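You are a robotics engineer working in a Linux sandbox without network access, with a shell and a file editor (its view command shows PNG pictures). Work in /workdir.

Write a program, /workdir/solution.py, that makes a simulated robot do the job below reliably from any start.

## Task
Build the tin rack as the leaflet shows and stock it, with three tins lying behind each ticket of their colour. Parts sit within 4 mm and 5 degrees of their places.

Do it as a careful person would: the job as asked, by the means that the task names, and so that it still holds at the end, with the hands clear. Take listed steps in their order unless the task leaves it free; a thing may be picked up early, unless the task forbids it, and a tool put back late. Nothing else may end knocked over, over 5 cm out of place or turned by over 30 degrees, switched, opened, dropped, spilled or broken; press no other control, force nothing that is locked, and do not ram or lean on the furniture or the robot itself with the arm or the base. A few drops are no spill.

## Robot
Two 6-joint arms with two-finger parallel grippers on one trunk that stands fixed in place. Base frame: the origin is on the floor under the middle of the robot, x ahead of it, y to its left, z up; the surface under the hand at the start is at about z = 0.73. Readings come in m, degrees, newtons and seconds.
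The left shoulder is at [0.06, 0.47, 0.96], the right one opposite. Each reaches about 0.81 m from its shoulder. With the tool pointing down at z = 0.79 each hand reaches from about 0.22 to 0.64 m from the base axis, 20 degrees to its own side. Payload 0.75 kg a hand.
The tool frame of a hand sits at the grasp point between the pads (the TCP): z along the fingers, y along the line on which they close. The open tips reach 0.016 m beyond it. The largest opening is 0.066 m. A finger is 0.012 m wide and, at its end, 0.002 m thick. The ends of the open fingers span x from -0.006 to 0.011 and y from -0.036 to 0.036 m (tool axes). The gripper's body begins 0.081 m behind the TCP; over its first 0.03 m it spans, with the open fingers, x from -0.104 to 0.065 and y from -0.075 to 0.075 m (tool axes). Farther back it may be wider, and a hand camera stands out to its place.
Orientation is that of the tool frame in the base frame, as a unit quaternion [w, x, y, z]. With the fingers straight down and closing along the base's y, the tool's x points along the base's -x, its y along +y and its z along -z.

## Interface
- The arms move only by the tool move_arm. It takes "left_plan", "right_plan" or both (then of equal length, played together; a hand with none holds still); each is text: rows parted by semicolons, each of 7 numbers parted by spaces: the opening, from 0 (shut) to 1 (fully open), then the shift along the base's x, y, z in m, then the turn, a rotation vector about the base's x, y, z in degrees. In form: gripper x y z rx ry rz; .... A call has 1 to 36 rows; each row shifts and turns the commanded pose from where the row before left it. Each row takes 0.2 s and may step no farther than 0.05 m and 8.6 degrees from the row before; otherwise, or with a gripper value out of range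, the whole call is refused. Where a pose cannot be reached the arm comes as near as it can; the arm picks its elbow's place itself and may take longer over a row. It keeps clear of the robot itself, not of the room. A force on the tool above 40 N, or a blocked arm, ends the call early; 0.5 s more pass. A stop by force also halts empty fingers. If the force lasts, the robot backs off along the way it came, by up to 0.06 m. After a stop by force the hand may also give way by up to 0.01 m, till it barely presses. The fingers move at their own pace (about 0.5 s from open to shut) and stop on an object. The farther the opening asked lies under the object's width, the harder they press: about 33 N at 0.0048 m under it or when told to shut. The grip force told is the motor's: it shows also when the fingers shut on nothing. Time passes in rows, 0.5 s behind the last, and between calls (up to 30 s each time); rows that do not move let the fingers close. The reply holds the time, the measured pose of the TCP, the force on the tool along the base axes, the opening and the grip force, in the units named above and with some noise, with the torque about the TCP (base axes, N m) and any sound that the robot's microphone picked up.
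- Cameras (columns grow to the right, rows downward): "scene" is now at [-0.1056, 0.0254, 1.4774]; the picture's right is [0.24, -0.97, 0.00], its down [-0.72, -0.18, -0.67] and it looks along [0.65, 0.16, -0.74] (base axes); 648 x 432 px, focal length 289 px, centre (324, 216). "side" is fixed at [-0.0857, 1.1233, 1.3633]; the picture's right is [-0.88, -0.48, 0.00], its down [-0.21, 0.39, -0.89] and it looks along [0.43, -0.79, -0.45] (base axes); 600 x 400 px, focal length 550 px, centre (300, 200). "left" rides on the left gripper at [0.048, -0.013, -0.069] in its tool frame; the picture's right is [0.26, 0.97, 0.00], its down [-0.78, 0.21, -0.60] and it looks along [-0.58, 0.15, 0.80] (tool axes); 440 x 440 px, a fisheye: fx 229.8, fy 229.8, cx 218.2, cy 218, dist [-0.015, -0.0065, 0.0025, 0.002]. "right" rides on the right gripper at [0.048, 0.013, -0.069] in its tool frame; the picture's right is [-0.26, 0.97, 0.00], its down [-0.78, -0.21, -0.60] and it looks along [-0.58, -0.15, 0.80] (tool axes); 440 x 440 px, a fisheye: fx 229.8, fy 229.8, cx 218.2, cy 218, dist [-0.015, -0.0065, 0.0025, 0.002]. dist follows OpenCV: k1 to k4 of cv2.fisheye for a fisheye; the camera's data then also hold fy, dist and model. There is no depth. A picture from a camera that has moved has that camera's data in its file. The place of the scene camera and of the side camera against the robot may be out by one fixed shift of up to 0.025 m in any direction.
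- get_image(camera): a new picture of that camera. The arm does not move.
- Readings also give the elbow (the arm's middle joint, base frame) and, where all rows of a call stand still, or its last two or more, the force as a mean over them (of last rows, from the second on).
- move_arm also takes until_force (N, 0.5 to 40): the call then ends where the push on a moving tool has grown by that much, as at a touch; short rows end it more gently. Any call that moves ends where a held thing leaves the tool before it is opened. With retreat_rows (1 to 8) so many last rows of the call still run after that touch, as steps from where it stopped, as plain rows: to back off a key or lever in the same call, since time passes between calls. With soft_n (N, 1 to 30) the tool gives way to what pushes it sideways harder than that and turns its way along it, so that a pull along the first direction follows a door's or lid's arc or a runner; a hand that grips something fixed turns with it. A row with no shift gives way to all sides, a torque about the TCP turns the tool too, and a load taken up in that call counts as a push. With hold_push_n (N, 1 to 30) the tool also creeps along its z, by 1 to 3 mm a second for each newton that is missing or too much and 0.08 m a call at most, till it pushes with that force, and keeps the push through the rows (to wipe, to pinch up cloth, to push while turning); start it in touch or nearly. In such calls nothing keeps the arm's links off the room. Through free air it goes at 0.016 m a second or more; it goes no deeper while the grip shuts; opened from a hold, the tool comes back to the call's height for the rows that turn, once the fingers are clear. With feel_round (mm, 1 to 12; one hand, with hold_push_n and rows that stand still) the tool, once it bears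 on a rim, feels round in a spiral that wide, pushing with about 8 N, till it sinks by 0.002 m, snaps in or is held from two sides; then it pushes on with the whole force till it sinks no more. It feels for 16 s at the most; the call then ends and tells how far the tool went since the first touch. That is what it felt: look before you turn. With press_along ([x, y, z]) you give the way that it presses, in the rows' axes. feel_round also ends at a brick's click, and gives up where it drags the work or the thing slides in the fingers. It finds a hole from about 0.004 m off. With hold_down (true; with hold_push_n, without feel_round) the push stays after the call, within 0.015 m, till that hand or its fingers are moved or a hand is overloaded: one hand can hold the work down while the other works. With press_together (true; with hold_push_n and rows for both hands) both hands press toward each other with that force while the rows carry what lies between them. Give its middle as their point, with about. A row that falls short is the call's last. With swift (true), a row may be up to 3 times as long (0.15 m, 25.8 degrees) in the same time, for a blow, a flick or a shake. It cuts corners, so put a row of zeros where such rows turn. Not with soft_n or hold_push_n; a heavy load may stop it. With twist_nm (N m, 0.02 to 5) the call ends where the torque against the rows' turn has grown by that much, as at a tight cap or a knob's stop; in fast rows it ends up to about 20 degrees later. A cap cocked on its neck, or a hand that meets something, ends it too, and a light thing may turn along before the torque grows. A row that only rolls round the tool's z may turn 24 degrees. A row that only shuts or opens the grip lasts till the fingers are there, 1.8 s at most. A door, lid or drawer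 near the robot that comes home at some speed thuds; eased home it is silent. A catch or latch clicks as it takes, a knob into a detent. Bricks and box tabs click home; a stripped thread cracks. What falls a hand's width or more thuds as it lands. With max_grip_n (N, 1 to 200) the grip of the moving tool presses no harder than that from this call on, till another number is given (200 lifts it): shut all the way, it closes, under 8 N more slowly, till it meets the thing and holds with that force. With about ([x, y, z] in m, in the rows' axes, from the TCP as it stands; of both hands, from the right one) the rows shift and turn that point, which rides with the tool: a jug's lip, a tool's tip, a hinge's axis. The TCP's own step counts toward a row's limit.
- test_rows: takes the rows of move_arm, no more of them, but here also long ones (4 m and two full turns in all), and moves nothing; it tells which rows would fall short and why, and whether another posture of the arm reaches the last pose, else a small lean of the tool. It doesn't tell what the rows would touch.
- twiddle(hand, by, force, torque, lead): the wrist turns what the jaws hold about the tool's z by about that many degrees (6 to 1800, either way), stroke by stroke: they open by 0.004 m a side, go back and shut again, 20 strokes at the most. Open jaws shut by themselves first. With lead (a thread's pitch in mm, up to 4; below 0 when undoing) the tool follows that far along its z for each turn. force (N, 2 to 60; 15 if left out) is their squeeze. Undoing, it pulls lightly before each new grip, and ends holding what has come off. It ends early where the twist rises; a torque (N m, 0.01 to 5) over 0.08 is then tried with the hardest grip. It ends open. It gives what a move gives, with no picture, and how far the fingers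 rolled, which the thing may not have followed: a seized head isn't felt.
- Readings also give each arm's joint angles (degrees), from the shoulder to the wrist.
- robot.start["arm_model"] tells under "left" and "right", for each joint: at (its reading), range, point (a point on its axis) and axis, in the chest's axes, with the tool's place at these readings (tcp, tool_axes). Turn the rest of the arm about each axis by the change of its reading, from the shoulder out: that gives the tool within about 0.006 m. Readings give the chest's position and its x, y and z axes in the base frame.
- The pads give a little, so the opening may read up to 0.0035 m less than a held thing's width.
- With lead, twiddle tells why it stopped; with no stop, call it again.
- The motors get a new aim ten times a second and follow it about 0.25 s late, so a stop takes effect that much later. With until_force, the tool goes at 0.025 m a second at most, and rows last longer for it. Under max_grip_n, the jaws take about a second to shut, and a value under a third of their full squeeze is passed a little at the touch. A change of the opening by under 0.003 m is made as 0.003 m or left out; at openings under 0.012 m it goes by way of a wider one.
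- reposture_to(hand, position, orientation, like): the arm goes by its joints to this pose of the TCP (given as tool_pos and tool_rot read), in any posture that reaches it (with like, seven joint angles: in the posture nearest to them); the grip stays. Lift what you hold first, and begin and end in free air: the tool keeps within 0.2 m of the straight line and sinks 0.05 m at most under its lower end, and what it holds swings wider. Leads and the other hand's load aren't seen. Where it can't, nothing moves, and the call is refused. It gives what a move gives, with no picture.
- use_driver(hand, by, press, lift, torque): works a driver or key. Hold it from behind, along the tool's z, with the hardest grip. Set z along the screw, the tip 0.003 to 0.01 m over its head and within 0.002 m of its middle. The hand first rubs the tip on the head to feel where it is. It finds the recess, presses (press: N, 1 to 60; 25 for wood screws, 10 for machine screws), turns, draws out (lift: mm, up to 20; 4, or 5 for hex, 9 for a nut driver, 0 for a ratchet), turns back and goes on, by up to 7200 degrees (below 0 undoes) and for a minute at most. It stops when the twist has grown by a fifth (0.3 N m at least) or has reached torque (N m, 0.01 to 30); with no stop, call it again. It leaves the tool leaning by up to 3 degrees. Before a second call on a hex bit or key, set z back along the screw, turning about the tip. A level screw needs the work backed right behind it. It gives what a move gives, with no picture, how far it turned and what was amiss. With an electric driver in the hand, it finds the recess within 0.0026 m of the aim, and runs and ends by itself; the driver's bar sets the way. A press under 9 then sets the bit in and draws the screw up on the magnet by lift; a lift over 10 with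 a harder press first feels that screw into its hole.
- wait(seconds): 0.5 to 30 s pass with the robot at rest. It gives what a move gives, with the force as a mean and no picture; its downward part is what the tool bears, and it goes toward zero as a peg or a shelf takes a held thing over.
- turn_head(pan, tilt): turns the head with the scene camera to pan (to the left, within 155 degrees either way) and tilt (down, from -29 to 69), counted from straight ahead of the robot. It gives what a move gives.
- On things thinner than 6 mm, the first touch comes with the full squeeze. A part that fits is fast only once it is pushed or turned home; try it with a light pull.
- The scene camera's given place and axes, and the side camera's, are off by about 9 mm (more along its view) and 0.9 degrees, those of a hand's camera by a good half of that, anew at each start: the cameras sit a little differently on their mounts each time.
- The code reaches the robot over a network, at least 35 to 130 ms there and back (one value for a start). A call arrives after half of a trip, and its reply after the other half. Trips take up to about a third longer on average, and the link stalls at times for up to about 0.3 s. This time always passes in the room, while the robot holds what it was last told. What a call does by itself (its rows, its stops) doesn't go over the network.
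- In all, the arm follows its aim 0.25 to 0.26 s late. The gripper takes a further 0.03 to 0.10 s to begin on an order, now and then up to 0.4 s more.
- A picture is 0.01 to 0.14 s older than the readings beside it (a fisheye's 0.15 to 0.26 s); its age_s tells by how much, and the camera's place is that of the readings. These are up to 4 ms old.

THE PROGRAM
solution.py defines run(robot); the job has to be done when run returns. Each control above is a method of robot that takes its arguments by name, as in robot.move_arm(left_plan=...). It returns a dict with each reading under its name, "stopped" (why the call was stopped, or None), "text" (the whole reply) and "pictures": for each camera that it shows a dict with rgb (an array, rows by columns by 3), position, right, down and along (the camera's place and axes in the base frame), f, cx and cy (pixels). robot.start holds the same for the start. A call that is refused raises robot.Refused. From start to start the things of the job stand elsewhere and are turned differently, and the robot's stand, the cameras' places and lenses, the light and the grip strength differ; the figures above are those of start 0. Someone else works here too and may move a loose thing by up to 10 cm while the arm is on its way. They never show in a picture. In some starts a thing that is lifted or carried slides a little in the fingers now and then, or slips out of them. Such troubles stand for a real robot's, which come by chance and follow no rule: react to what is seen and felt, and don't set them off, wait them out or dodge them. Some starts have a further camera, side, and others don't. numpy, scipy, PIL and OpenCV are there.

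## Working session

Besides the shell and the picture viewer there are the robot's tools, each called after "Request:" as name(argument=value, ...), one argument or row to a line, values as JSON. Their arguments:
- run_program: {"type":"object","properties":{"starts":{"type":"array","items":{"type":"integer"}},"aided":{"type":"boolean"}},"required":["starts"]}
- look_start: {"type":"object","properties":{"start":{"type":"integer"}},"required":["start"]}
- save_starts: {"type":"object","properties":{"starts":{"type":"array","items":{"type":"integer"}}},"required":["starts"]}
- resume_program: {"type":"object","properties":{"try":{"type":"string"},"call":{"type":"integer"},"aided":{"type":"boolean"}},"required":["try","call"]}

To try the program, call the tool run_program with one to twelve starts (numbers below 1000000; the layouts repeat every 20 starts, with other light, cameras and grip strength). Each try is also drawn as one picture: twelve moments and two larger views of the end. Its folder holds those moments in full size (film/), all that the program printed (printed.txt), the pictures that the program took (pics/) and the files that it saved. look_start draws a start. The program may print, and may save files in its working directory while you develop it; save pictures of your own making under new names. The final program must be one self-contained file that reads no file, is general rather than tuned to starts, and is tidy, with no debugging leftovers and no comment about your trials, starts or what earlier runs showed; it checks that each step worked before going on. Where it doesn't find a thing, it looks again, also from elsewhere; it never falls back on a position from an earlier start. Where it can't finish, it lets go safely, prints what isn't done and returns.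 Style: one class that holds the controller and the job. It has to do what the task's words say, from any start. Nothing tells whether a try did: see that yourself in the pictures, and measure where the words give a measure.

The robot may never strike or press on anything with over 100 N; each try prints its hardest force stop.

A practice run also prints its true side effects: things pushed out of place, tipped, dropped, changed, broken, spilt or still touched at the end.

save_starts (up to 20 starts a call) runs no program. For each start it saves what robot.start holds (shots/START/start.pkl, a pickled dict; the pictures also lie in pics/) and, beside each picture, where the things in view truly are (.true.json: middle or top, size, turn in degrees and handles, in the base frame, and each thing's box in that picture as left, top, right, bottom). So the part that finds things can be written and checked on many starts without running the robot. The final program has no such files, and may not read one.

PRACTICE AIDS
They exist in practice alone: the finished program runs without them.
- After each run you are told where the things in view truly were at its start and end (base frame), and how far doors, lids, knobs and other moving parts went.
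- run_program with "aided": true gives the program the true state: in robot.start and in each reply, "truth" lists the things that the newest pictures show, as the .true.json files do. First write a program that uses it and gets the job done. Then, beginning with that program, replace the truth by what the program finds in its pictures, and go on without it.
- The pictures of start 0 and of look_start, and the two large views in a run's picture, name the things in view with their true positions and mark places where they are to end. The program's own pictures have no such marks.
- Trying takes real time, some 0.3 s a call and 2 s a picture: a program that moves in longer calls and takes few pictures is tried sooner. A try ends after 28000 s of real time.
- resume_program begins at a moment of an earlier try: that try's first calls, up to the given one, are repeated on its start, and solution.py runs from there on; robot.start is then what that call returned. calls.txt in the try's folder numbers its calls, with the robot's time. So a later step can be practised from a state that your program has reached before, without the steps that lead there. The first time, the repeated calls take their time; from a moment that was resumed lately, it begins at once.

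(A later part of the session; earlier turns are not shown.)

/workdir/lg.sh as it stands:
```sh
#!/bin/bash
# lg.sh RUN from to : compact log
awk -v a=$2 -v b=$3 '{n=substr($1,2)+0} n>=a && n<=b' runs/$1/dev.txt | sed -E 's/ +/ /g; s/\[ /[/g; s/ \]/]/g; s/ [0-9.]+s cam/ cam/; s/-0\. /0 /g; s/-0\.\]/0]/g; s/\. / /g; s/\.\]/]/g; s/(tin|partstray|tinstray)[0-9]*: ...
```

```bash
cd /workdir; cat src/50_look.py
```

```text
    # ------------------------------------------------------------ looking

    def take_picture(self, camera):
        picture = self.robot.get_image(camera=camera)["pictures"][camera]
        if camera == "scene":
            self.head = camera_pose(picture)
        return make_view(picture, camera + " camera", {hand: arm.angles for hand, arm in self.arms.items()})

    def screens(self, camera):
        """All that can hide something from a camera."""
        own_lens = camera.replace("camera", "lens")
        pieces = self.thing_pieces() + self.arm_pieces("left") + self.arm_pieces("right")
        screens = solids([piece for piece in pieces if piece[0] != own_lens])
        robot = 8 * MM if camera == "scene camera" else 1.5 * MM
        growth = {"finger": robot, "base": -0.4 * MM, "leaflet": 5 * MM}
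        screens.growth = np.array([growth.get(name, 0.6 * MM if name in self.things else 3 * robot)
                                   for name in screens.names])
        return screens

    def in_sight(self, eye, name, points, screens):
        """Which points of a thing, given in the base frame, nothing hides from the eye."""
        if not len(points):
            return np.zeros(0, bool)
        low, high = np.minimum(points.min(0), eye), np.maximum(points.max(0), eye)
        near = ((screens.low + NEAR / 2 < high) & (screens.high - NEAR / 2 > low)).all(1) | (screens.names == name)
        growth = np.where(screens.names == name, -0.4 * MM, screens.growth)
        return ~hidden(eye, points, screens.planes[near], growth[near])

    def sample(self, view, names, step):
        """The things' visible edge points, and how their pixels move with the filter's states."""
        camera, screens = self.pose(view.camera), self.screens(view.camera)
        to_camera, camera_moves = inv(camera), self.sensitivity(view.camera)
        rows = []
        for number, name in enumerate(names):
            T = self.pose(name)
            points, normals, polarity, groups = edge_samples(view, self.things[name].shape, to_camera @ T, step)
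            keep = self.in_sight(camera[:3, 3], name, apply(T, points), screens)
            points = apply(T, points[keep])
            local = apply(to_camera, points)
            pixels = project(view, local)
            slope = np.stack([(project(view, local + 1e-5 * axis) - pixels) / 1e-5 for axis in camera[:3, :3]], -1)
            motion = np.concatenate([slope, np.cross(points[:, None], slope)], -1)
            rows.append((pixels, normals[keep], polarity[keep], groups[keep] + 1000 * number,
                         np.linalg.norm(local, axis=1), motion @ (self.sensitivity(name) - camera_moves)))
        fields = ("pixels", "normals", "polarity", "groups", "distance", "motion")
        return SimpleNamespace(**{field: np.concatenate(column) for field, column in zip(fields, zip(*rows))})

    def fit_roughly(self, view, names, memory):
        """Searches the likely changes of the estimate for the one that lays most edges on the picture's."""
        change = np.zeros(len(self.covariance))
        found = self.sample(view, names, 9)
        if len(found.pixels) < 6:
            return change
        values, vectors = np.linalg.eigh(self.covariance)
        root = vectors * np.sqrt(np.maximum(values, 0))
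        moves = (found.motion @ root).reshape(-1, len(change)) / np.sqrt(len(found.pixels))
        power, modes = np.linalg.eigh(moves.T @ moves)
        blur = min(np.sqrt(power.sum()) / 2.2, 9)
        if blur < 0.6:
            return change
        count = min(10, np.sum(power > 0.1))
        basis, best, scatter = root @ modes[:, -count:], np.zeros(count), np.eye(count) * 1.2
        for level in [b for b in (8, 5, 3, 2) if b < 1.3 * blur] + [1.2]:
            pick = self.random.permutation(len(found.pixels))[:300]
            maps, directions = edge_maps(view, level), direction_index(found.normals[pick])
            slope, origin = (found.motion[pick] @ basis).reshape(-1, count), best
            for _ in range(3 if level == 1.2 else 2):
                tries = best + self.random.standard_normal((1200, count)) @ scatter.T
                pixels = found.pixels[pick] + ((tries - origin) @ slope.T).reshape(len(tries), -1, 2)
                scores = maps[(directions, *pixel_index(view, pixels))].mean(1) - 0.004 * (tries ** 2).sum(1)
                elite = tries[np.argsort(-scores)[:40]]
                best = elite.mean(0)
                scatter = np.linalg.cholesky(1.5 * np.atleast_2d(np.cov(elite.T)) + 1e-3 * np.eye(count))
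            change = basis @ best
            self.correct(memory, change)
            if level > 2:
                found = self.sample(view, names, 9)
                if len(found.pixels) < 6:
                    break
        return change

    def fit_finely(self, view, names, memory, change):
        """An iterated Kalman update by the edges found near the expected ones."""
        size = len(change)
        for reaches in (((4, 1.8), (3, 1.3)), ((2, 1.0), (2, 0.8), (2, 0.8))):
            found, origin = self.sample(view, names, 5), change
            if not len(found.pixels):
                return change, self.covariance, {name: (0, 0.0) for name in names}
            slope = np.einsum("ni,nij->nj", found.normals, found.motion)
            groups, member = np.unique(found.groups, return_inverse=True)
            members = np.equal.outer(np.arange(len(groups)), member).astype(float)
            shared = members @ (0.25 ** 2 + (0.3 * MM * view.focal / found.distance) ** 2) / members.sum(1)
            for reach, width in reaches:
                pixels = found.pixels + found.motion @ (change - origin)
                offsets, clear = find_edges(view, pixels, found.normals, found.polarity, reach, width)
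                weights = 3 * clear / (1 + (offsets / (0.7 * width)) ** 2) ** 2
                rows = np.c_[slope, offsets + slope @ change]
                sums = members @ (rows * weights[:, None])
                normal = (rows.T * weights) @ rows - (sums.T / (members @ weights + 1 / shared)) @ sums
                covariance = np.linalg.solve(np.eye(size) + self.covariance @ normal[:-1, :-1], self.covariance)
                change = covariance @ normal[:-1, -1]
            self.correct(memory, change)
        hits, owner = (clear > 0) & (abs(offsets) < 0.9), found.groups // 1000
        matches = {name: (int(np.sum(owner == k)), hits[owner == k].sum() / max(np.sum(owner == k), 1))
                   for k, name in enumerate(names)}
        return change, (covariance + covariance.T) / 2, matches

    def fit(self, view, names):
        """Corrects the estimate by those things that match the picture; tells each one's match."""
        memory = self.remember()
        change = self.fit_roughly(view, names, memory)
        change, covariance, matches = self.fit_finely(view, names, memory, change)
        good = [name for name in names if matches[name][0] >= 6 and matches[name][1] >= GOOD_MATCH]
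        if good and any(matches[name][0] >= 12 for name in names if name not in good):
            change, covariance, _ = self.fit_finely(view, good, memory, change)
        if sum(matches[name][0] for name in good) >= 12:
            self.covariance = covariance
        else:
            self.correct(memory, 0 * change)
        return matches

    def fit_widely(self, view, name, names, plain, gain):
        """Fits things; if less than the plain share matches, tries whether a shift of their bearer gains points."""
        hand, before = self.holder(name), self.snapshot()
        leeway = (SLIDE, self.pads_on(hand, name)) if hand else (NUDGE, np.eye(4))
        best, kept = self.fit(view, names), self.snapshot()
        for scale in (3, 8, 8):
            count, share = overall(best)
            if count < 12 or share >= plain:
                break
            self.go_back(before)
            self.loosen(name, scale * leeway[0], leeway[1])
            matches = self.fit(view, names)
            new_count, new_share = overall(matches)
            if (new_share >= max(0.5, share + 0.15) and new_count * new_share >= count * share + gain
                    and self.coloured(view, name) > 0.7):
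                best, kept = matches, self.snapshot()
        self.go_back(kept)
        return best

    def read_colours(self, view, name):
        """The share of a tin's or ticket's visible label that has each colour."""
        camera = self.pose(view.camera)
        points = apply(self.pose(name), self.things[name].shape.spots)
        index = pixel_index(view, project(view, apply(inv(camera), points)))
        keep = view.usable[index] & self.in_sight(camera[:3, 3], name, points, self.screens(view.camera))
        if keep.sum() < 3:
            return dict.fromkeys(LANES, 0.0)
        maps = colour_maps(view.image[index][None, keep], TABLE_WOOD)
        return {colour: float(maps[colour].mean()) for colour in LANES}

    def look(self, camera, *single):
        """Takes a picture and corrects the estimate by it; the named things are fitted one by one."""
        view = self.views[camera] = self.take_picture(camera)
        self.study(view, single)
        return view

    def study(self, view, single=()):
        """Fits the base and each tray with what stands on it, the plainest to see first; notes what is amiss."""
        to_camera = inv(self.pose(view.camera))
        families, sizes = {}, {}
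        for name, thing in self.things.items():
            root, T = self.frames[name].parent or name, to_camera @ self.pose(name)
            if name in (*single, "leaflet") or root in HANDS or thing.doubtful or self.things[root].doubtful:
                continue
            if view.dist is None or np.linalg.norm(T[:3, 3]) < 0.48:
                size = len(edge_samples(view, thing.shape, T, 9)[0])
                if size:
                    families.setdefault(root, []).append(name)
                    sizes[root] = sizes.get(root, 0) + size * (3 if name == "base" else 1)
        view.matches = {}
        for root in sorted(families, key=sizes.get, reverse=True):
            matches = self.fit_widely(view, root, families[root], 0.45, 20)
            view.matches.update(matches)
            self.note_misses(root, matches)
        for name in single:
            view.matches.update(self.fit_widely(view, name, [name], 0.75, 5))
        for name, (count, share) in view.matches.items():
            thing = self.things[name]
            if thing.kind in ("tin", "ticket") and count >= 6 and share >= GOOD_MATCH:
                for colour, amount in self.read_colours(view, name).items():
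                    thing.votes[colour] += amount

    def note_misses(self, root, matches):
        """Doubts a whole family, or one of its loose members, that fails to show in two pictures running."""
        loose = {name: match for name, match in matches.items() if name not in (root, *self.seated)}
        total, share = overall(matches)
        for name, (count, share) in {**(loose if share > GOOD_MATCH else {}), root: (total / 3, share)}.items():
            thing = self.things[name]
            if count >= 25:
                thing.misses = thing.misses + 1 if share < 0.3 else 0
                thing.doubtful = thing.misses >= 2

    def search_table(self, view, members, xs, ys, yaws):
        """The place on the table where a group of (shape, pose) shows its colours best, and how well."""
        camera = self.pose(view.camera)
        ground = np.array(cuboid(np.linspace(0.3, 0.7, 20), np.linspace(-0.4, 0.4, 30), [TABLE]))
        red, green, blue = view.image[pixel_index(view, project(view, apply(inv(camera), ground)))].T
        wooden = (red > 1.05 * green) & (green > 1.1 * blue) & (green > 0.68 * red)
        if wooden.sum() < 30:
            return None, 0.0
        maps = colour_maps(view.image, np.median(np.c_[red, green, blue][wooden], 0))
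        screens = solids([("", shape, T) for shape, T in members])
        eye = camera[:3, 3] - (np.mean(xs), np.mean(ys), TABLE)
        patches = {}
        for shape, T in members:
            points = apply(T, shape.spots)
            covered = hidden(eye, points, screens.planes, np.full(len(screens.planes), -0.4 * MM))
            for point, colour in zip(points[~covered], np.array(shape.colours)[~covered]):
                patches.setdefault((id(shape), colour), []).append(point)
        places = np.array(cuboid(xs, ys, [TABLE]))
        best = (None, 0.0)
        for yaw in yaws:
            shares = {}
            for key, points in patches.items():
                turned = apply(turn(2, yaw * DEG), points[::len(points) // 48 + 1])
                index = pixel_index(view, project(view, apply(inv(camera), places[:, None] + turned)))
                shares[key] = (maps[key[1]] * view.usable)[index].mean(1) + 0.1
            bounded = (shares.pop((id(members[0][0]), "not teal"), 1.1) - 0.1) ** 1.5
            weights = [min(len(patches[key]), 48) for key in shares]
            scores = (np.exp(np.average(np.log([*shares.values()]), 0, weights)) - 0.1) * bounded
            if scores.max() > best[1]:
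                best = (shift(*places[scores.argmax()]) @ turn(2, yaw * DEG), scores.max())
        return best

    def find_on_table(self, view, name):
        """Searches the table for the base, a tray with what it holds, or the leaflet behind the base."""
        members = [(SHAPES[name], np.eye(4))] + [(SHAPES[kind], T) for kind, T in KIT.get(name, ())]
        xs = np.arange(0.33, 0.72, 0.015)
        if name == "leaflet":
            xs = self.pose("base")[0, 3] + np.arange(0.13, 0.4, 0.015)
        close = np.arange(-0.018, 0.019, 0.004)
        best = (None, 0.0)
        for ys in np.split(np.arange(-40, 40) * 0.015, 4):
            T, score = self.search_table(view, members, xs, ys, range(-24, 25, 8))
            if score > 0.2:
                yaws = np.arctan2(T[1, 0], T[0, 0]) / DEG + np.arange(-8, 9, 2)
                best = max(best, self.search_table(view, members, T[0, 3] + close, T[1, 3] + close, yaws),
                           key=lambda found: found[1])
        return best

    def tie_to_scene_camera(self, name):
        """Gives a thing found in the scene picture that camera's error, along its line of sight."""
        T, eye = self.pose(name), self.pose("scene camera")[:3, 3]
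        ray = T[:3, 3] - eye
        onto_table = np.eye(3) - np.outer(ray / ray[2], (0, 0, 1))
        moves = (adjoint(shift(*-T[:3, 3])) @ self.sensitivity("scene camera"))[:3]
        F, start = np.eye(len(self.covariance)), self.frames[name].index.start
        F[start:start + 3] += T[:3, :3].T @ onto_table @ moves
        self.covariance = F @ self.covariance @ F.T

    def find_kit(self):
        """Finds the base, the trays and the leaflet with the scene camera, turning the head if need be."""
        for head in (None, (0, 50), (20, 45), (-20, 45)):
            if head:
                self.take_reply(self.robot.turn_head(pan=head[0], tilt=head[1]))
            view = self.take_picture("scene")
            for name in ("base", *KIT, "leaflet"):
                if name in self.things or (name != "base" and "base" not in self.things):
                    continue
                T, score = self.find_on_table(view, name)
                if score > 0.35:
                    self.add_thing(name, name, None, T, spread((5, 5, 0.2), (0.03, 0.03, 1.5)))
                    self.tie_to_scene_camera(name)
                    for kind, local in KIT.get(name, ()):
                        self.add_thing(f"{kind} {len(self.things)}", kind, name, local,
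                                       spread((1.0, 0.6, 0.3), (0.3, 0.2, 0.5)))
            if all(name in self.things for name in ("base", *KIT, "leaflet")):
                self.study(view)
                return
        if not all(name in self.things for name in ("base", *KIT)):
            raise RuntimeError("the base or a tray is not to be seen")
```

```bash
cd /workdir; grep -n "ticket" runs/017_start214/dev.txt | grep -E "MARK|DONE|FOUND|TAKE|PLACE" | cut -c1-200; ls runs/017_start214 | head -80 | tr '\n' ' '; cat runs/017_start214/printed.txt | tail -40
```

```text
277:[236 521] MARK bring ticket 5 to y=-81
278:[236 521] TAKE left ticket 5 u0.0 y0.0 z30.0 p20.0 roll 0
286:[242 531] PLACE left ticket 5 u0.1 y0.1 z30.7 p20.1
300:[256 558] MARK search ticket 5
320:[269 616] FOUND ticket 5 moved [-2.8  0.6 -1.1][0.4 3.  0.6] at [394.1 -47.7 776.8][ -2.3   3.  -85. ]
321:[269 616] DONE ticket 5 [-0.  0.  0.][-0. -0. -0.] 95s
322:[269 616] MARK bring ticket 7 to y=0
323:[269 616] TAKE left ticket 7 u0.0 y0.0 z30.0 p0.0 roll 0
331:[275 631] PLACE left ticket 7 u0.1 y0.1 z30.7 p-0.1
345:[289 658] DONE ticket 7 [-0.  0. -0.][-0.  0. -0.] 42s
346:[289 658] MARK bring ticket 6 to y=81
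347:[289 658] TAKE left ticket 6 u0.0 y0.0 z30.0 p0.0 roll 0
355:[295 667] PLACE left ticket 6 u0.3 y0.1 z30.5 p0.1
368:[308 684] DONE ticket 6 [-0. -0.  0.][-0. -0. -0.] 27s
690:[552 1201] MARK search ticket 7
698:[557 1220] FOUND ticket 7 moved [-26.  -23.9 -48. ][-126.4   -8.4  127.7] at [362.2   8.6 729.6][-67.7 -71.5  72.5]
699:[557 1220] MARK bring ticket 7 to y=0
700:[557 1220] TAKE right ticket 7 u0.0 y-10.0 z14.0 EDGE along [-0. 10. -0.] roll 0
712:[567 1250] TAKE left ticket 7 u0.0 y0.0 z30.0 p0.0 roll 0
720:[574 1260] PLACE left ticket 7 u-0.0 y-0.0 z30.0 p-0.2
734:[588 1286] NOT DONE ticket 7 [-0.2  0.3 -5. ][0.2 0.4 0.3] 67s
calls.txt dev.txt film film.png look_101.pkl look_105.pkl look_108.pkl look_11.pkl look_111.pkl look_112.pkl look_118.pkl look_119.pkl look_121.pkl look_125.pkl look_128.pkl look_13.pkl look_131.pkl look_132.pkl look_134.pkl look_135.pkl look_137.pkl look_138.pkl look_140.pkl look_141.pkl look_147.pkl look_148.pkl look_15.pkl look_150.pkl look_154.pkl look_157.pkl look_160.pkl look_161.pkl look_167.pkl look_168.pkl look_17.pkl look_170.pkl look_174.pkl look_176.pkl look_179.pkl look_180.pkl look_186.pkl look_187.pkl look_189.pkl look_19.pkl look_193.pkl look_195.pkl look_198.pkl look_199.pkl look_205.pkl look_206.pkl look_208.pkl look_21.pkl look_212.pkl look_215.pkl look_217.pkl look_222.pkl look_224.pkl look_227.pkl look_228.pkl look_23.pkl look_235.pkl look_236.pkl look_238.pkl look_242.pkl look_245.pkl look_248.pkl look_249.pkl look_25.pkl look_255.pkl look_256.pkl look_259.pkl look_261.pkl look_263.pkl look_265.pkl look_267.pkl look_269.pkl look_271.pkl look_275.pkl look_278.pkl look_281.pkl gave up: something lies on the ticket
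cpu 333 pics 212 DROP ramp 4@81 slip ramp 4@83 search ramp 4@88 slide ramp 4@99 search ticket 5@269 DROP tin 15@346 slip tin 15@348 search tin 15@353 DROP tin 13@516 slip tin 13@518 search tin 13@523 search ticket 7@557
```

```bash
cd /workdir; ./lg.sh 017_start214 238 300 250
```

```text
[238 527] look left cam [0.9 0.6 -1.1][0.1 -0.1 0.1] base:91/0.96 ticket5:32/0.81 base[-0.2 -0.1 0][0 0 0.1] 
[239 529] l move [313 227 775] err [0.3 0.6 0.2] [-0.1 0 0] F [-1.5 1.8 2.5] gap 18.0 
[240 530] shut 0.9
[240 530] took gap 0.9 force 26 u0.1 y0.0 z30.3 p20.0
[241 531] l touch [313 228 810] err [0 1 -0.2] [-0.1 -0.1 0.2] F [0.6 0.4 -4.6] gap 0.9 
[242 531] look left cam [0.3 -0.1 -0.2][0 0 0] base:81/0.91 ticket5:36/0.97 ticket 5[0 0.2 -0.4][0.4 0.1 0.3] 
[242 531] PLACE left ticket 5 u0.1 y0.1 z30.7 p20.1
[243 536] r move [361 -518 1018] err [0.7 1.8 -2.1] [0.2 0.2 0.9] F [6.1 -0.1 1] gap 65.8 
[244 542] l move [394 -47 862] err [-1 0.2 -1.5] [0.3 0.2 0.3] F [-8.7 10.9 -0.4] gap 0.9 off [-1.3 1.1 43.1][0.4 0.2 0.3]
[245 542] look left cam [0.8 -0.3 -0.2][0.3 0 0] base:73/0.73 ticket5:37/0.76 ticket 5[-0.4 0.1 -0.1][0.2 0.9 0] base[-0.2 0.1 0][0 0 0] off [-0.2 1.5 42.5][1.6 0 0.3]
[246 547] r move [392 -147 890] err [1.4 -0.5 -1.1] [-0.6 -0.3 0.2] F [1.4 1.1 3.6] gap 65.8 
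[247 549] l move [395 -48 842] err [-0.4 -0.2 -0.8] [-0.1 0.3 0.1] F [-1.6 1.3 2.5] gap 0.9 off [-0.7 -0.2 23.2][-0.1 0.3 0.1]
[248 549] look right cam [-0.4 0.5 0.9][-0.2 0 -0.2] base:150/0.76 ticket5:25/0.60 ticket 5[0.6 0 -0.4][0 -0.5 0.1] off [-0.6 -0.8 22.7][-0.6 0.3 0.3]
[249 549] look left cam [0.1 0.2 -0.3][0.1 0.1 0] base:74/0.73 ticket5:36/0.92 ticket 5[-0.2 0 0][0 -0.5 0.1] off [-0.5 -0.3 22.3][-1 0.4 0.4]
[250 551] l touch [395 -47 827] err [1.3 -0.6 0.5] [-0.3 -0.2 0.3] F [-7 9.2 1.7] gap 0.9 off [-0.2 1.8 7.6][0.4 0.3 0.2]
[251 553] l touch [396 -48 819] err [2.1 -1.8 6.6] [-0.7 -0.4 0.1] F [3.3 -3.2 8.3] gap 0.9 off [0.5 0.3 -0.3][0 0.1 0.1]
[252 554] l touch [396 -47 820] err [-0.1 0.4 0.5] [0.2 0 -0.1] F [-3.3 5.7 0.2] gap 0.9 
[254 558] l move [395 -38 872] err [-0.6 0.6 -0.5] [0.2 0.1 0] F [1 -1.7 -4.4] gap 10.9 
[255 558] look right cam [0 0 0.1][0 0 0] base:152/0.76 ticket5:16/0.31 ticket 5[0.2 0.3 0][0 0 0.1] base[-0.1 0 0][0 0 -0.1] off [0.8 0.2 -0.3][0 0.1 0.1]
[256 558] look left cam [-0.3 -0.3 0.3][0 0 -0.1] base:75/0.75 ticket5:23/0.52 ticket 5[0 1.3 0.4][-0.3 0 -0.1] off [2.1 0.2 0.1][0 0.4 0]
[256 558] MARK search ticket 5
[257 564] l move [360 520 1022] err [0.5 0.3 1.5] [0.1 -0.3 0.1] F [6.7 1.4 3] gap 10.9 
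[258 568] r move [382 -90 918] err [1.4 -0.8 -1.6] [-0.4 0 0.5] F [-3.4 -4.2 -0.3] gap 65.8 
[259 568] look right cam [-0.6 0.6 -0.2][0 0 -0.2] base:118/0.87 
[259 568] best fit 4/1 1/0 1/0 0/0 [400.1 -47.6 779.8][5.2 -7.1 -86.3]
[260 578] r move [418 -91 905] err [2.8 0.7 0.6] [0 -0.7 0.5] F [-2.7 -2.5 1.5] gap 65.8 
[261 578] look right cam [0.1 0.4 0.8][-0.1 0.1 -0.1] base:122/0.94 
[261 578] best fit -1/0 -1/0 -3/1 -3/0 [416.3 -33.7 759.8][-40.3 7.9 86.4]
[262 589] l move [292 266 922] err [0.4 -0.6 3.1] [-0.4 -0.3 0] F [1.1 -0.3 3.5] gap 65.7 
[263 589] look left cam [0.2 -0.3 -0.7][0 0 0.1] base:74/0.93 
[263 589] best fit 0/0 -5/0 -5/0 -5/0 [396.9 -48.3 777.9][-0.4 0.3 -85.6]
[264 597] l move [228 239 902] err [0.3 0 -0.3] [-0.1 0.3 0] F [0.8 -1.2 2.5] gap 65.7 
[265 597] look left cam [0.2 0.5 -0.1][0.1 0.1 0] base:122/0.92 
[265 597] best fit 0/0 -6/0 -11/0 -12/0 [394.9 -48.6 777.8][-0.1 0 -85.6]
[266 607] r move [379 -92 919] err [0.2 -2.1 -0.8] [-0.6 0.1 0.5] F [3.6 2 -1.3] gap 65.8 
[267 607] look right cam [-0.1 0.5 -0.5][0.1 -0.2 0] base:114/0.85 
[267 607] best fit 6/1 2/1 1/0 0/0 [396.2 -48.3 778.1][-0.3 -1.2 -85.7]
[268 616] r move [416 -93 904] err [2.1 0.1 0.6] [0.1 -0.5 0.6] F [-3.7 -2.7 0.4] gap 65.8 
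[269 616] look right cam [-0.4 0.4 0.8][-0.2 0.1 -0.1] base:142/0.94 tinstray:25/0.28 
[269 616] best fit 8/2 -1/0 -2/0 -5/0 [394.1 -47.7 776.7][-2.3 3.1 -84.9]
[269 616] FOUND ticket 5 moved [-2.8 0.6 -1.1][0.4 3 0.6] at [394.1 -47.7 776.8][-2.3 3 -85]
[269 616] DONE ticket 5 [0 0 0][0 0 0] 95s
[269 616] MARK bring ticket 7 to y=0
[269 616] TAKE left ticket 7 u0.0 y0.0 z30.0 p0.0 roll 0
[270 627] l move [472 226 829] err [0.5 0.1 -0.2] [-0.2 0.1 0.1] F [0.9 -1.4 2.2] gap 18.1 
[271 627] look left cam [-0.8 -1.1 -0.4][0 -0.1 0.1] base:46/0.78 ticket7:24/0.92 ticket 7[0 0 0][0 0 0] 
[272 629] l move [471 225 775] err [-0.2 -1.1 0.4] [0 0 -0.3] F [0.8 -2.3 2.2] gap 18.1 
[273 630] shut 0.9
[273 630] took gap 0.9 force 26 u0.2 y0.0 z30.3 p0.0
[274 631] l touch [471 226 809] err [-0.2 0.9 -0.4] [0.1 0.2 0] F [-0.7 0.3 -4] gap 0.9 
[275 631] look left cam [-0.2 0.5 -0.4][0 0 0] base:44/0.73 ticket7:28/0.93 ticket 7[0.1 -0.1 -0.4][0 -0.1 0.2] 
[275 631] PLACE left ticket 7 u0.1 y0.1 z30.7 p-0.1
[276 636] r move [360 -519 1018] err [0.3 1 -1.9] [-0.1 0.3 0.3] F [7.4 -0.7 1.4] gap 65.8 
[277 641] l move [388 29 862] err [-1.5 0.7 -0.9] [0.4 0.1 0] F [-7.2 10.6 -0.4] gap 0.9 off [-1.5 0.7 43.6][0.4 0.1 -0.1]
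[278 641] look left cam [0.3 -0.1 -0.3][0 0 -0.1] base:120/0.85 ticket7:28/0.46 ticket 7[-0.3 -0.1 -0.2][-0.1 0.2 0] off [-1.2 1 43][0.6 0.2 -0.2]
[279 647] r move [236 20 916] err [-1.3 0.8 0.2] [0 0.3 0.8] F [0.1 -9.1 0.2] gap 65.8 
[280 648] l move [388 28 844] err [-1 -0.9 1.1] [0 -0.2 -0.2] F [0.8 -0.6 2.9] gap 0.9 off [-1 -0.9 25.1][0 -0.2 -0.2]
[281 648] look right cam [0.2 -0.5 -1.7][-0.3 -0.3 0] base:161/0.89 ticket7:21/0.90 ticket 7[0.9 0.1 -1][0 0 -0.1] off [-0.9 -1.8 24.1][0 -0.2 -0.3]
[282 648] look left cam [0 0.1 -0.1][0 0 0] base:109/0.82 ticket7:26/0.85 ticket 7[0.2 0.1 0.1][0 -0.2 0] off [-0.9 -1.8 24][-0.2 -0.1 -0.3]
[283 651] l touch [388 31 828] err [0.8 -0.8 1.5] [-0.4 -0.3 0.2] F [1.6 -2.8 3.3] gap 0.9 off [-0.8 1.5 8.6][0.3 0.2 0.2]
[284 652] l touch [388 30 820] err [1.5 -1.9 7.1] [-0.7 -0.5 -0.2] F [-0.4 1.1 7.8] gap 0.9 off [-0.2 0.2 0.2][0 0 -0.2]
[285 654] l touch [388 30 820] err [0.1 0.1 0.1] [0 0 0] F [4.2 -4.9 -0.7] gap 0.9 
[287 658] l move [388 31 872] err [-0.2 0.9 -2.3] [0.2 0.2 0.1] F [0.3 0.1 -3.3] gap 10.9 
[288 658] look right cam [0 0 -0.2][0 0 0] base:156/0.90 ticket7:13/0.92 ticket 7[0.3 0.3 0.1][0 -0.1 0.1] base[-0.2 0.1 0][0 0 -0.1] off [0 -0.1 0.3][-0.1 0.1 -0.1]
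[289 658] look left cam [0 -0.1 0.2][0 0 -0.1] base:114/0.82 ticket7:15/0.80 ticket 7[0 1.6 -0.6][-0.4 0.1 -0.1] off [1.6 -0.1 -0.3][-0.1 0.5 -0.1]
[289 658] DONE ticket 7 [0 0 0][0 0 0] 42s
[289 658] MARK bring ticket 6 to y=81
[289 658] TAKE left ticket 6 u0.0 y0.0 z30.0 p0.0 roll 0
[290 662] l move [395 226 830] err [0.4 -0.7 0.6] [-0.1 -0.1 -0.3] F [0.2 -0.8 2.7] gap 17.9 
[291 662] look left cam [0.2 -0.1 -0.2][0 0.1 0.1] base:71/0.55 ticket6:24/0.96 
[292 664] l move [394 227 774] err [0 -0.1 0.1] [0 -0.1 0.3] F [1.9 -0.8 2.1] gap 17.9 
[293 665] shut 0.9
[293 665] took gap 0.9 force 26 u-0.5 y0.0 z30.1 p-0.0
[294 667] l touch [392 228 808] err [-1.5 1.2 -1.3] [0.2 0.3 0.1] F [0.6 1.7 -4.9] gap 0.9 
[295 667] look left cam [0 0.4 -0.3][0 0 0] base:65/0.54 ticket6:29/0.90 ticket 6[-0.9 -0.2 -0.4][-0.1 0.1 0.1] 
[295 667] PLACE left ticket 6 u0.3 y0.1 z30.5 p0.1
[296 672] l move [382 112 861] err [-0.2 2 -1] [0.2 0.2 -0.1] F [-5.8 6.3 0.3] gap 0.9 off [-0.2 2.2 43.3][0.2 0.2 -0.1]
[297 672] look left cam [-0.2 0.1 -0.2][0.1 0 0] base:125/0.84 ticket6:27/0.63 ticket 6[-0.1 0.1 0.4][0.1 0.1 0] off [-0.3 2.6 43.5][0.4 0.1 -0.1]
[298 675] r move [232 102 917] err [1.3 1 0.4] [-0.5 0.5 0.6] F [0.3 -4.6 1.5] gap 65.8 
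[299 676] l move [382 110 841] err [-0.7 0.1 -0.4] [0.1 0.1 0.2] F [-0.5 1.2 1.3] gap 0.9 off [-0.7 0.2 23.6][0.1 0.1 0.2]
[300 676] look right cam [0 0.2 -1.2][-0.1 -0.1 0.1] base:147/0.95 ticket6:21/0.86 ticket 6[0.8 0 -0.3][0 0.1 -0.1] off [-0.7 -0.5 23.3][0.2 0.1 0.1]
```

```bash
cd /workdir; ls runs/017_start214 | grep -v pkl; ls runs/017_start214/film; ls runs/017_start214/pics | tail -12; grep -n "ticket7" runs/017_start214/dev.txt | sed -E 's/ +/ /g' | awk '{for(i=1;i<=NF;i++) if($i ~ /^ticket7/) print $1,$4,$i}' | tr '\n' ';'; grep -n "DROP\|FOUND" runs/017_start214/dev.txt; cat showm.py
```

```text
calls.txt
dev.txt
film
film.png
pics
printed.txt
solution.py
00_0s.png
01_42s.png
02_84s.png
03_136s.png
04_217s.png
05_337s.png
06_418s.png
07_578s.png
08_803s.png
09_989s.png
10_1162s.png
11_1297s.png
634_left.json
634_left.png
640_right.json
640_right.png
641_left.json
641_left.png
642_left.json
642_left.png
643_right.json
643_right.png
644_scene.json
644_scene.png
325:[271 left ticket7:24/0.92;330:[275 left ticket7:28/0.93;334:[278 left ticket7:28/0.46;337:[281 right ticket7:21/0.90;338:[282 left ticket7:26/0.85;343:[288 right ticket7:13/0.92;344:[289 left ticket7:15/0.80;435:[359 left ticket7:32/0.03;439:[362 left ticket7:33/0.03;443:[366 left ticket7:39/0.08;449:[373 left ticket7:29/0.03;463:[382 right ticket7:27/0.07;467:[386 right ticket7:29/0.10;473:[393 right ticket7:28/0.07;663:[547 left ticket7:37/0.24;666:[550 right ticket7:28/0.25;668:[552 right ticket7:35/0.26;703:[560 right ticket7:46/0.96;709:[565 right ticket7:52/0.96;711:[567 right ticket7:51/0.92;714:[569 left ticket7:27/0.67;719:[574 right ticket7:37/0.73;723:[577 left ticket7:27/0.74;726:[580 right ticket7:21/0.38;727:[581 left ticket7:28/0.36;732:[587 right ticket7:11/0.73;733:[588 left ticket7:14/0.86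;1:[0 0] DROPS {('ramp', np.int64(2)), ('tin', np.int64(8)), ('tin', np.int64(1))}
93:[81 175] DROP ramp 4 [480.2 356.9 859.9][  1.   -0.2 -87.7]
104:[88 217] FOUND ramp 4 moved [  12.4    7.9 -125.7][-0.1  1.2  0.2] at [492.8 364.8 734. ][ -0.    0.6 -87.4]
320:[269 616] FOUND ticket 5 moved [-2.8  0.6 -1.1][0.4 3.  0.6] at [394.1 -47.7 776.8][ -2.3   3.  -85. ]
416:[346 772] DROP tin 15 [452.3  -5.1 873.2][  6.1  -5.6 -84.7]
427:[353 791] FOUND tin 15 moved [-52.5   1.2 -44.9][-14.2   1.7  33. ] at [399.5  -3.5 827.7][ -4.8 -11.7 -50.7]
624:[516 1109] DROP tin 13 [ 460.7 -143.7  865.5][ 10.8 -11.  -83.8]
635:[523 1130] FOUND tin 13 moved [ -26.3  -58.2 -100. ][-8.5 10.9 71.5] at [ 434.8 -201.6  765.2][  1.2   0.  -12.5]
698:[557 1220] FOUND ticket 7 moved [-26.  -23.9 -48. ][-126.4   -8.4  127.7] at [362.2   8.6 729.6][-67.7 -71.5  72.5]
"""showm.py scale RUN:call[b|r|g|n] ... : overlays from several runs; n = replay with the present code"""
from show import *
scale=float(sys.argv[1]);ims=[]
for a in sys.argv[2:]:
    run,c=a.split(':');d,v=get(run,int(c.rstrip('brgn')));b=builder(d['before' if c[-1] in 'bn' else 'after'])
    if c[-1]=='n': RackBuilder.study(b,v,d['single']);print(a,{n:v.matches[n] for n in d['single']})
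    if c[-1]=='r':
        im=cv2.resize(cv2.cvtColor(d['picture']['rgb'],cv2.COLOR_RGB2BGR),None,fx=scale,fy=scale,interpolation=cv2.INTER_CUBIC)
        if v.dist is not None: im=cv2.rotate(im,cv2.ROTATE_180)
    else: im=overlay(b,v,scale,robot=c[-1]=='g')
    im=np.ascontiguousarray(im);cv2.putText(im,a[4:]+' '+d['camera'][0],(3,18),0,0.6,(255,255,255),2);ims.append(im)
cv2.imwrite('v/s.png',tile(ims,max(1,min(len(ims),int(1800/ims[0].shape[1])))))
```

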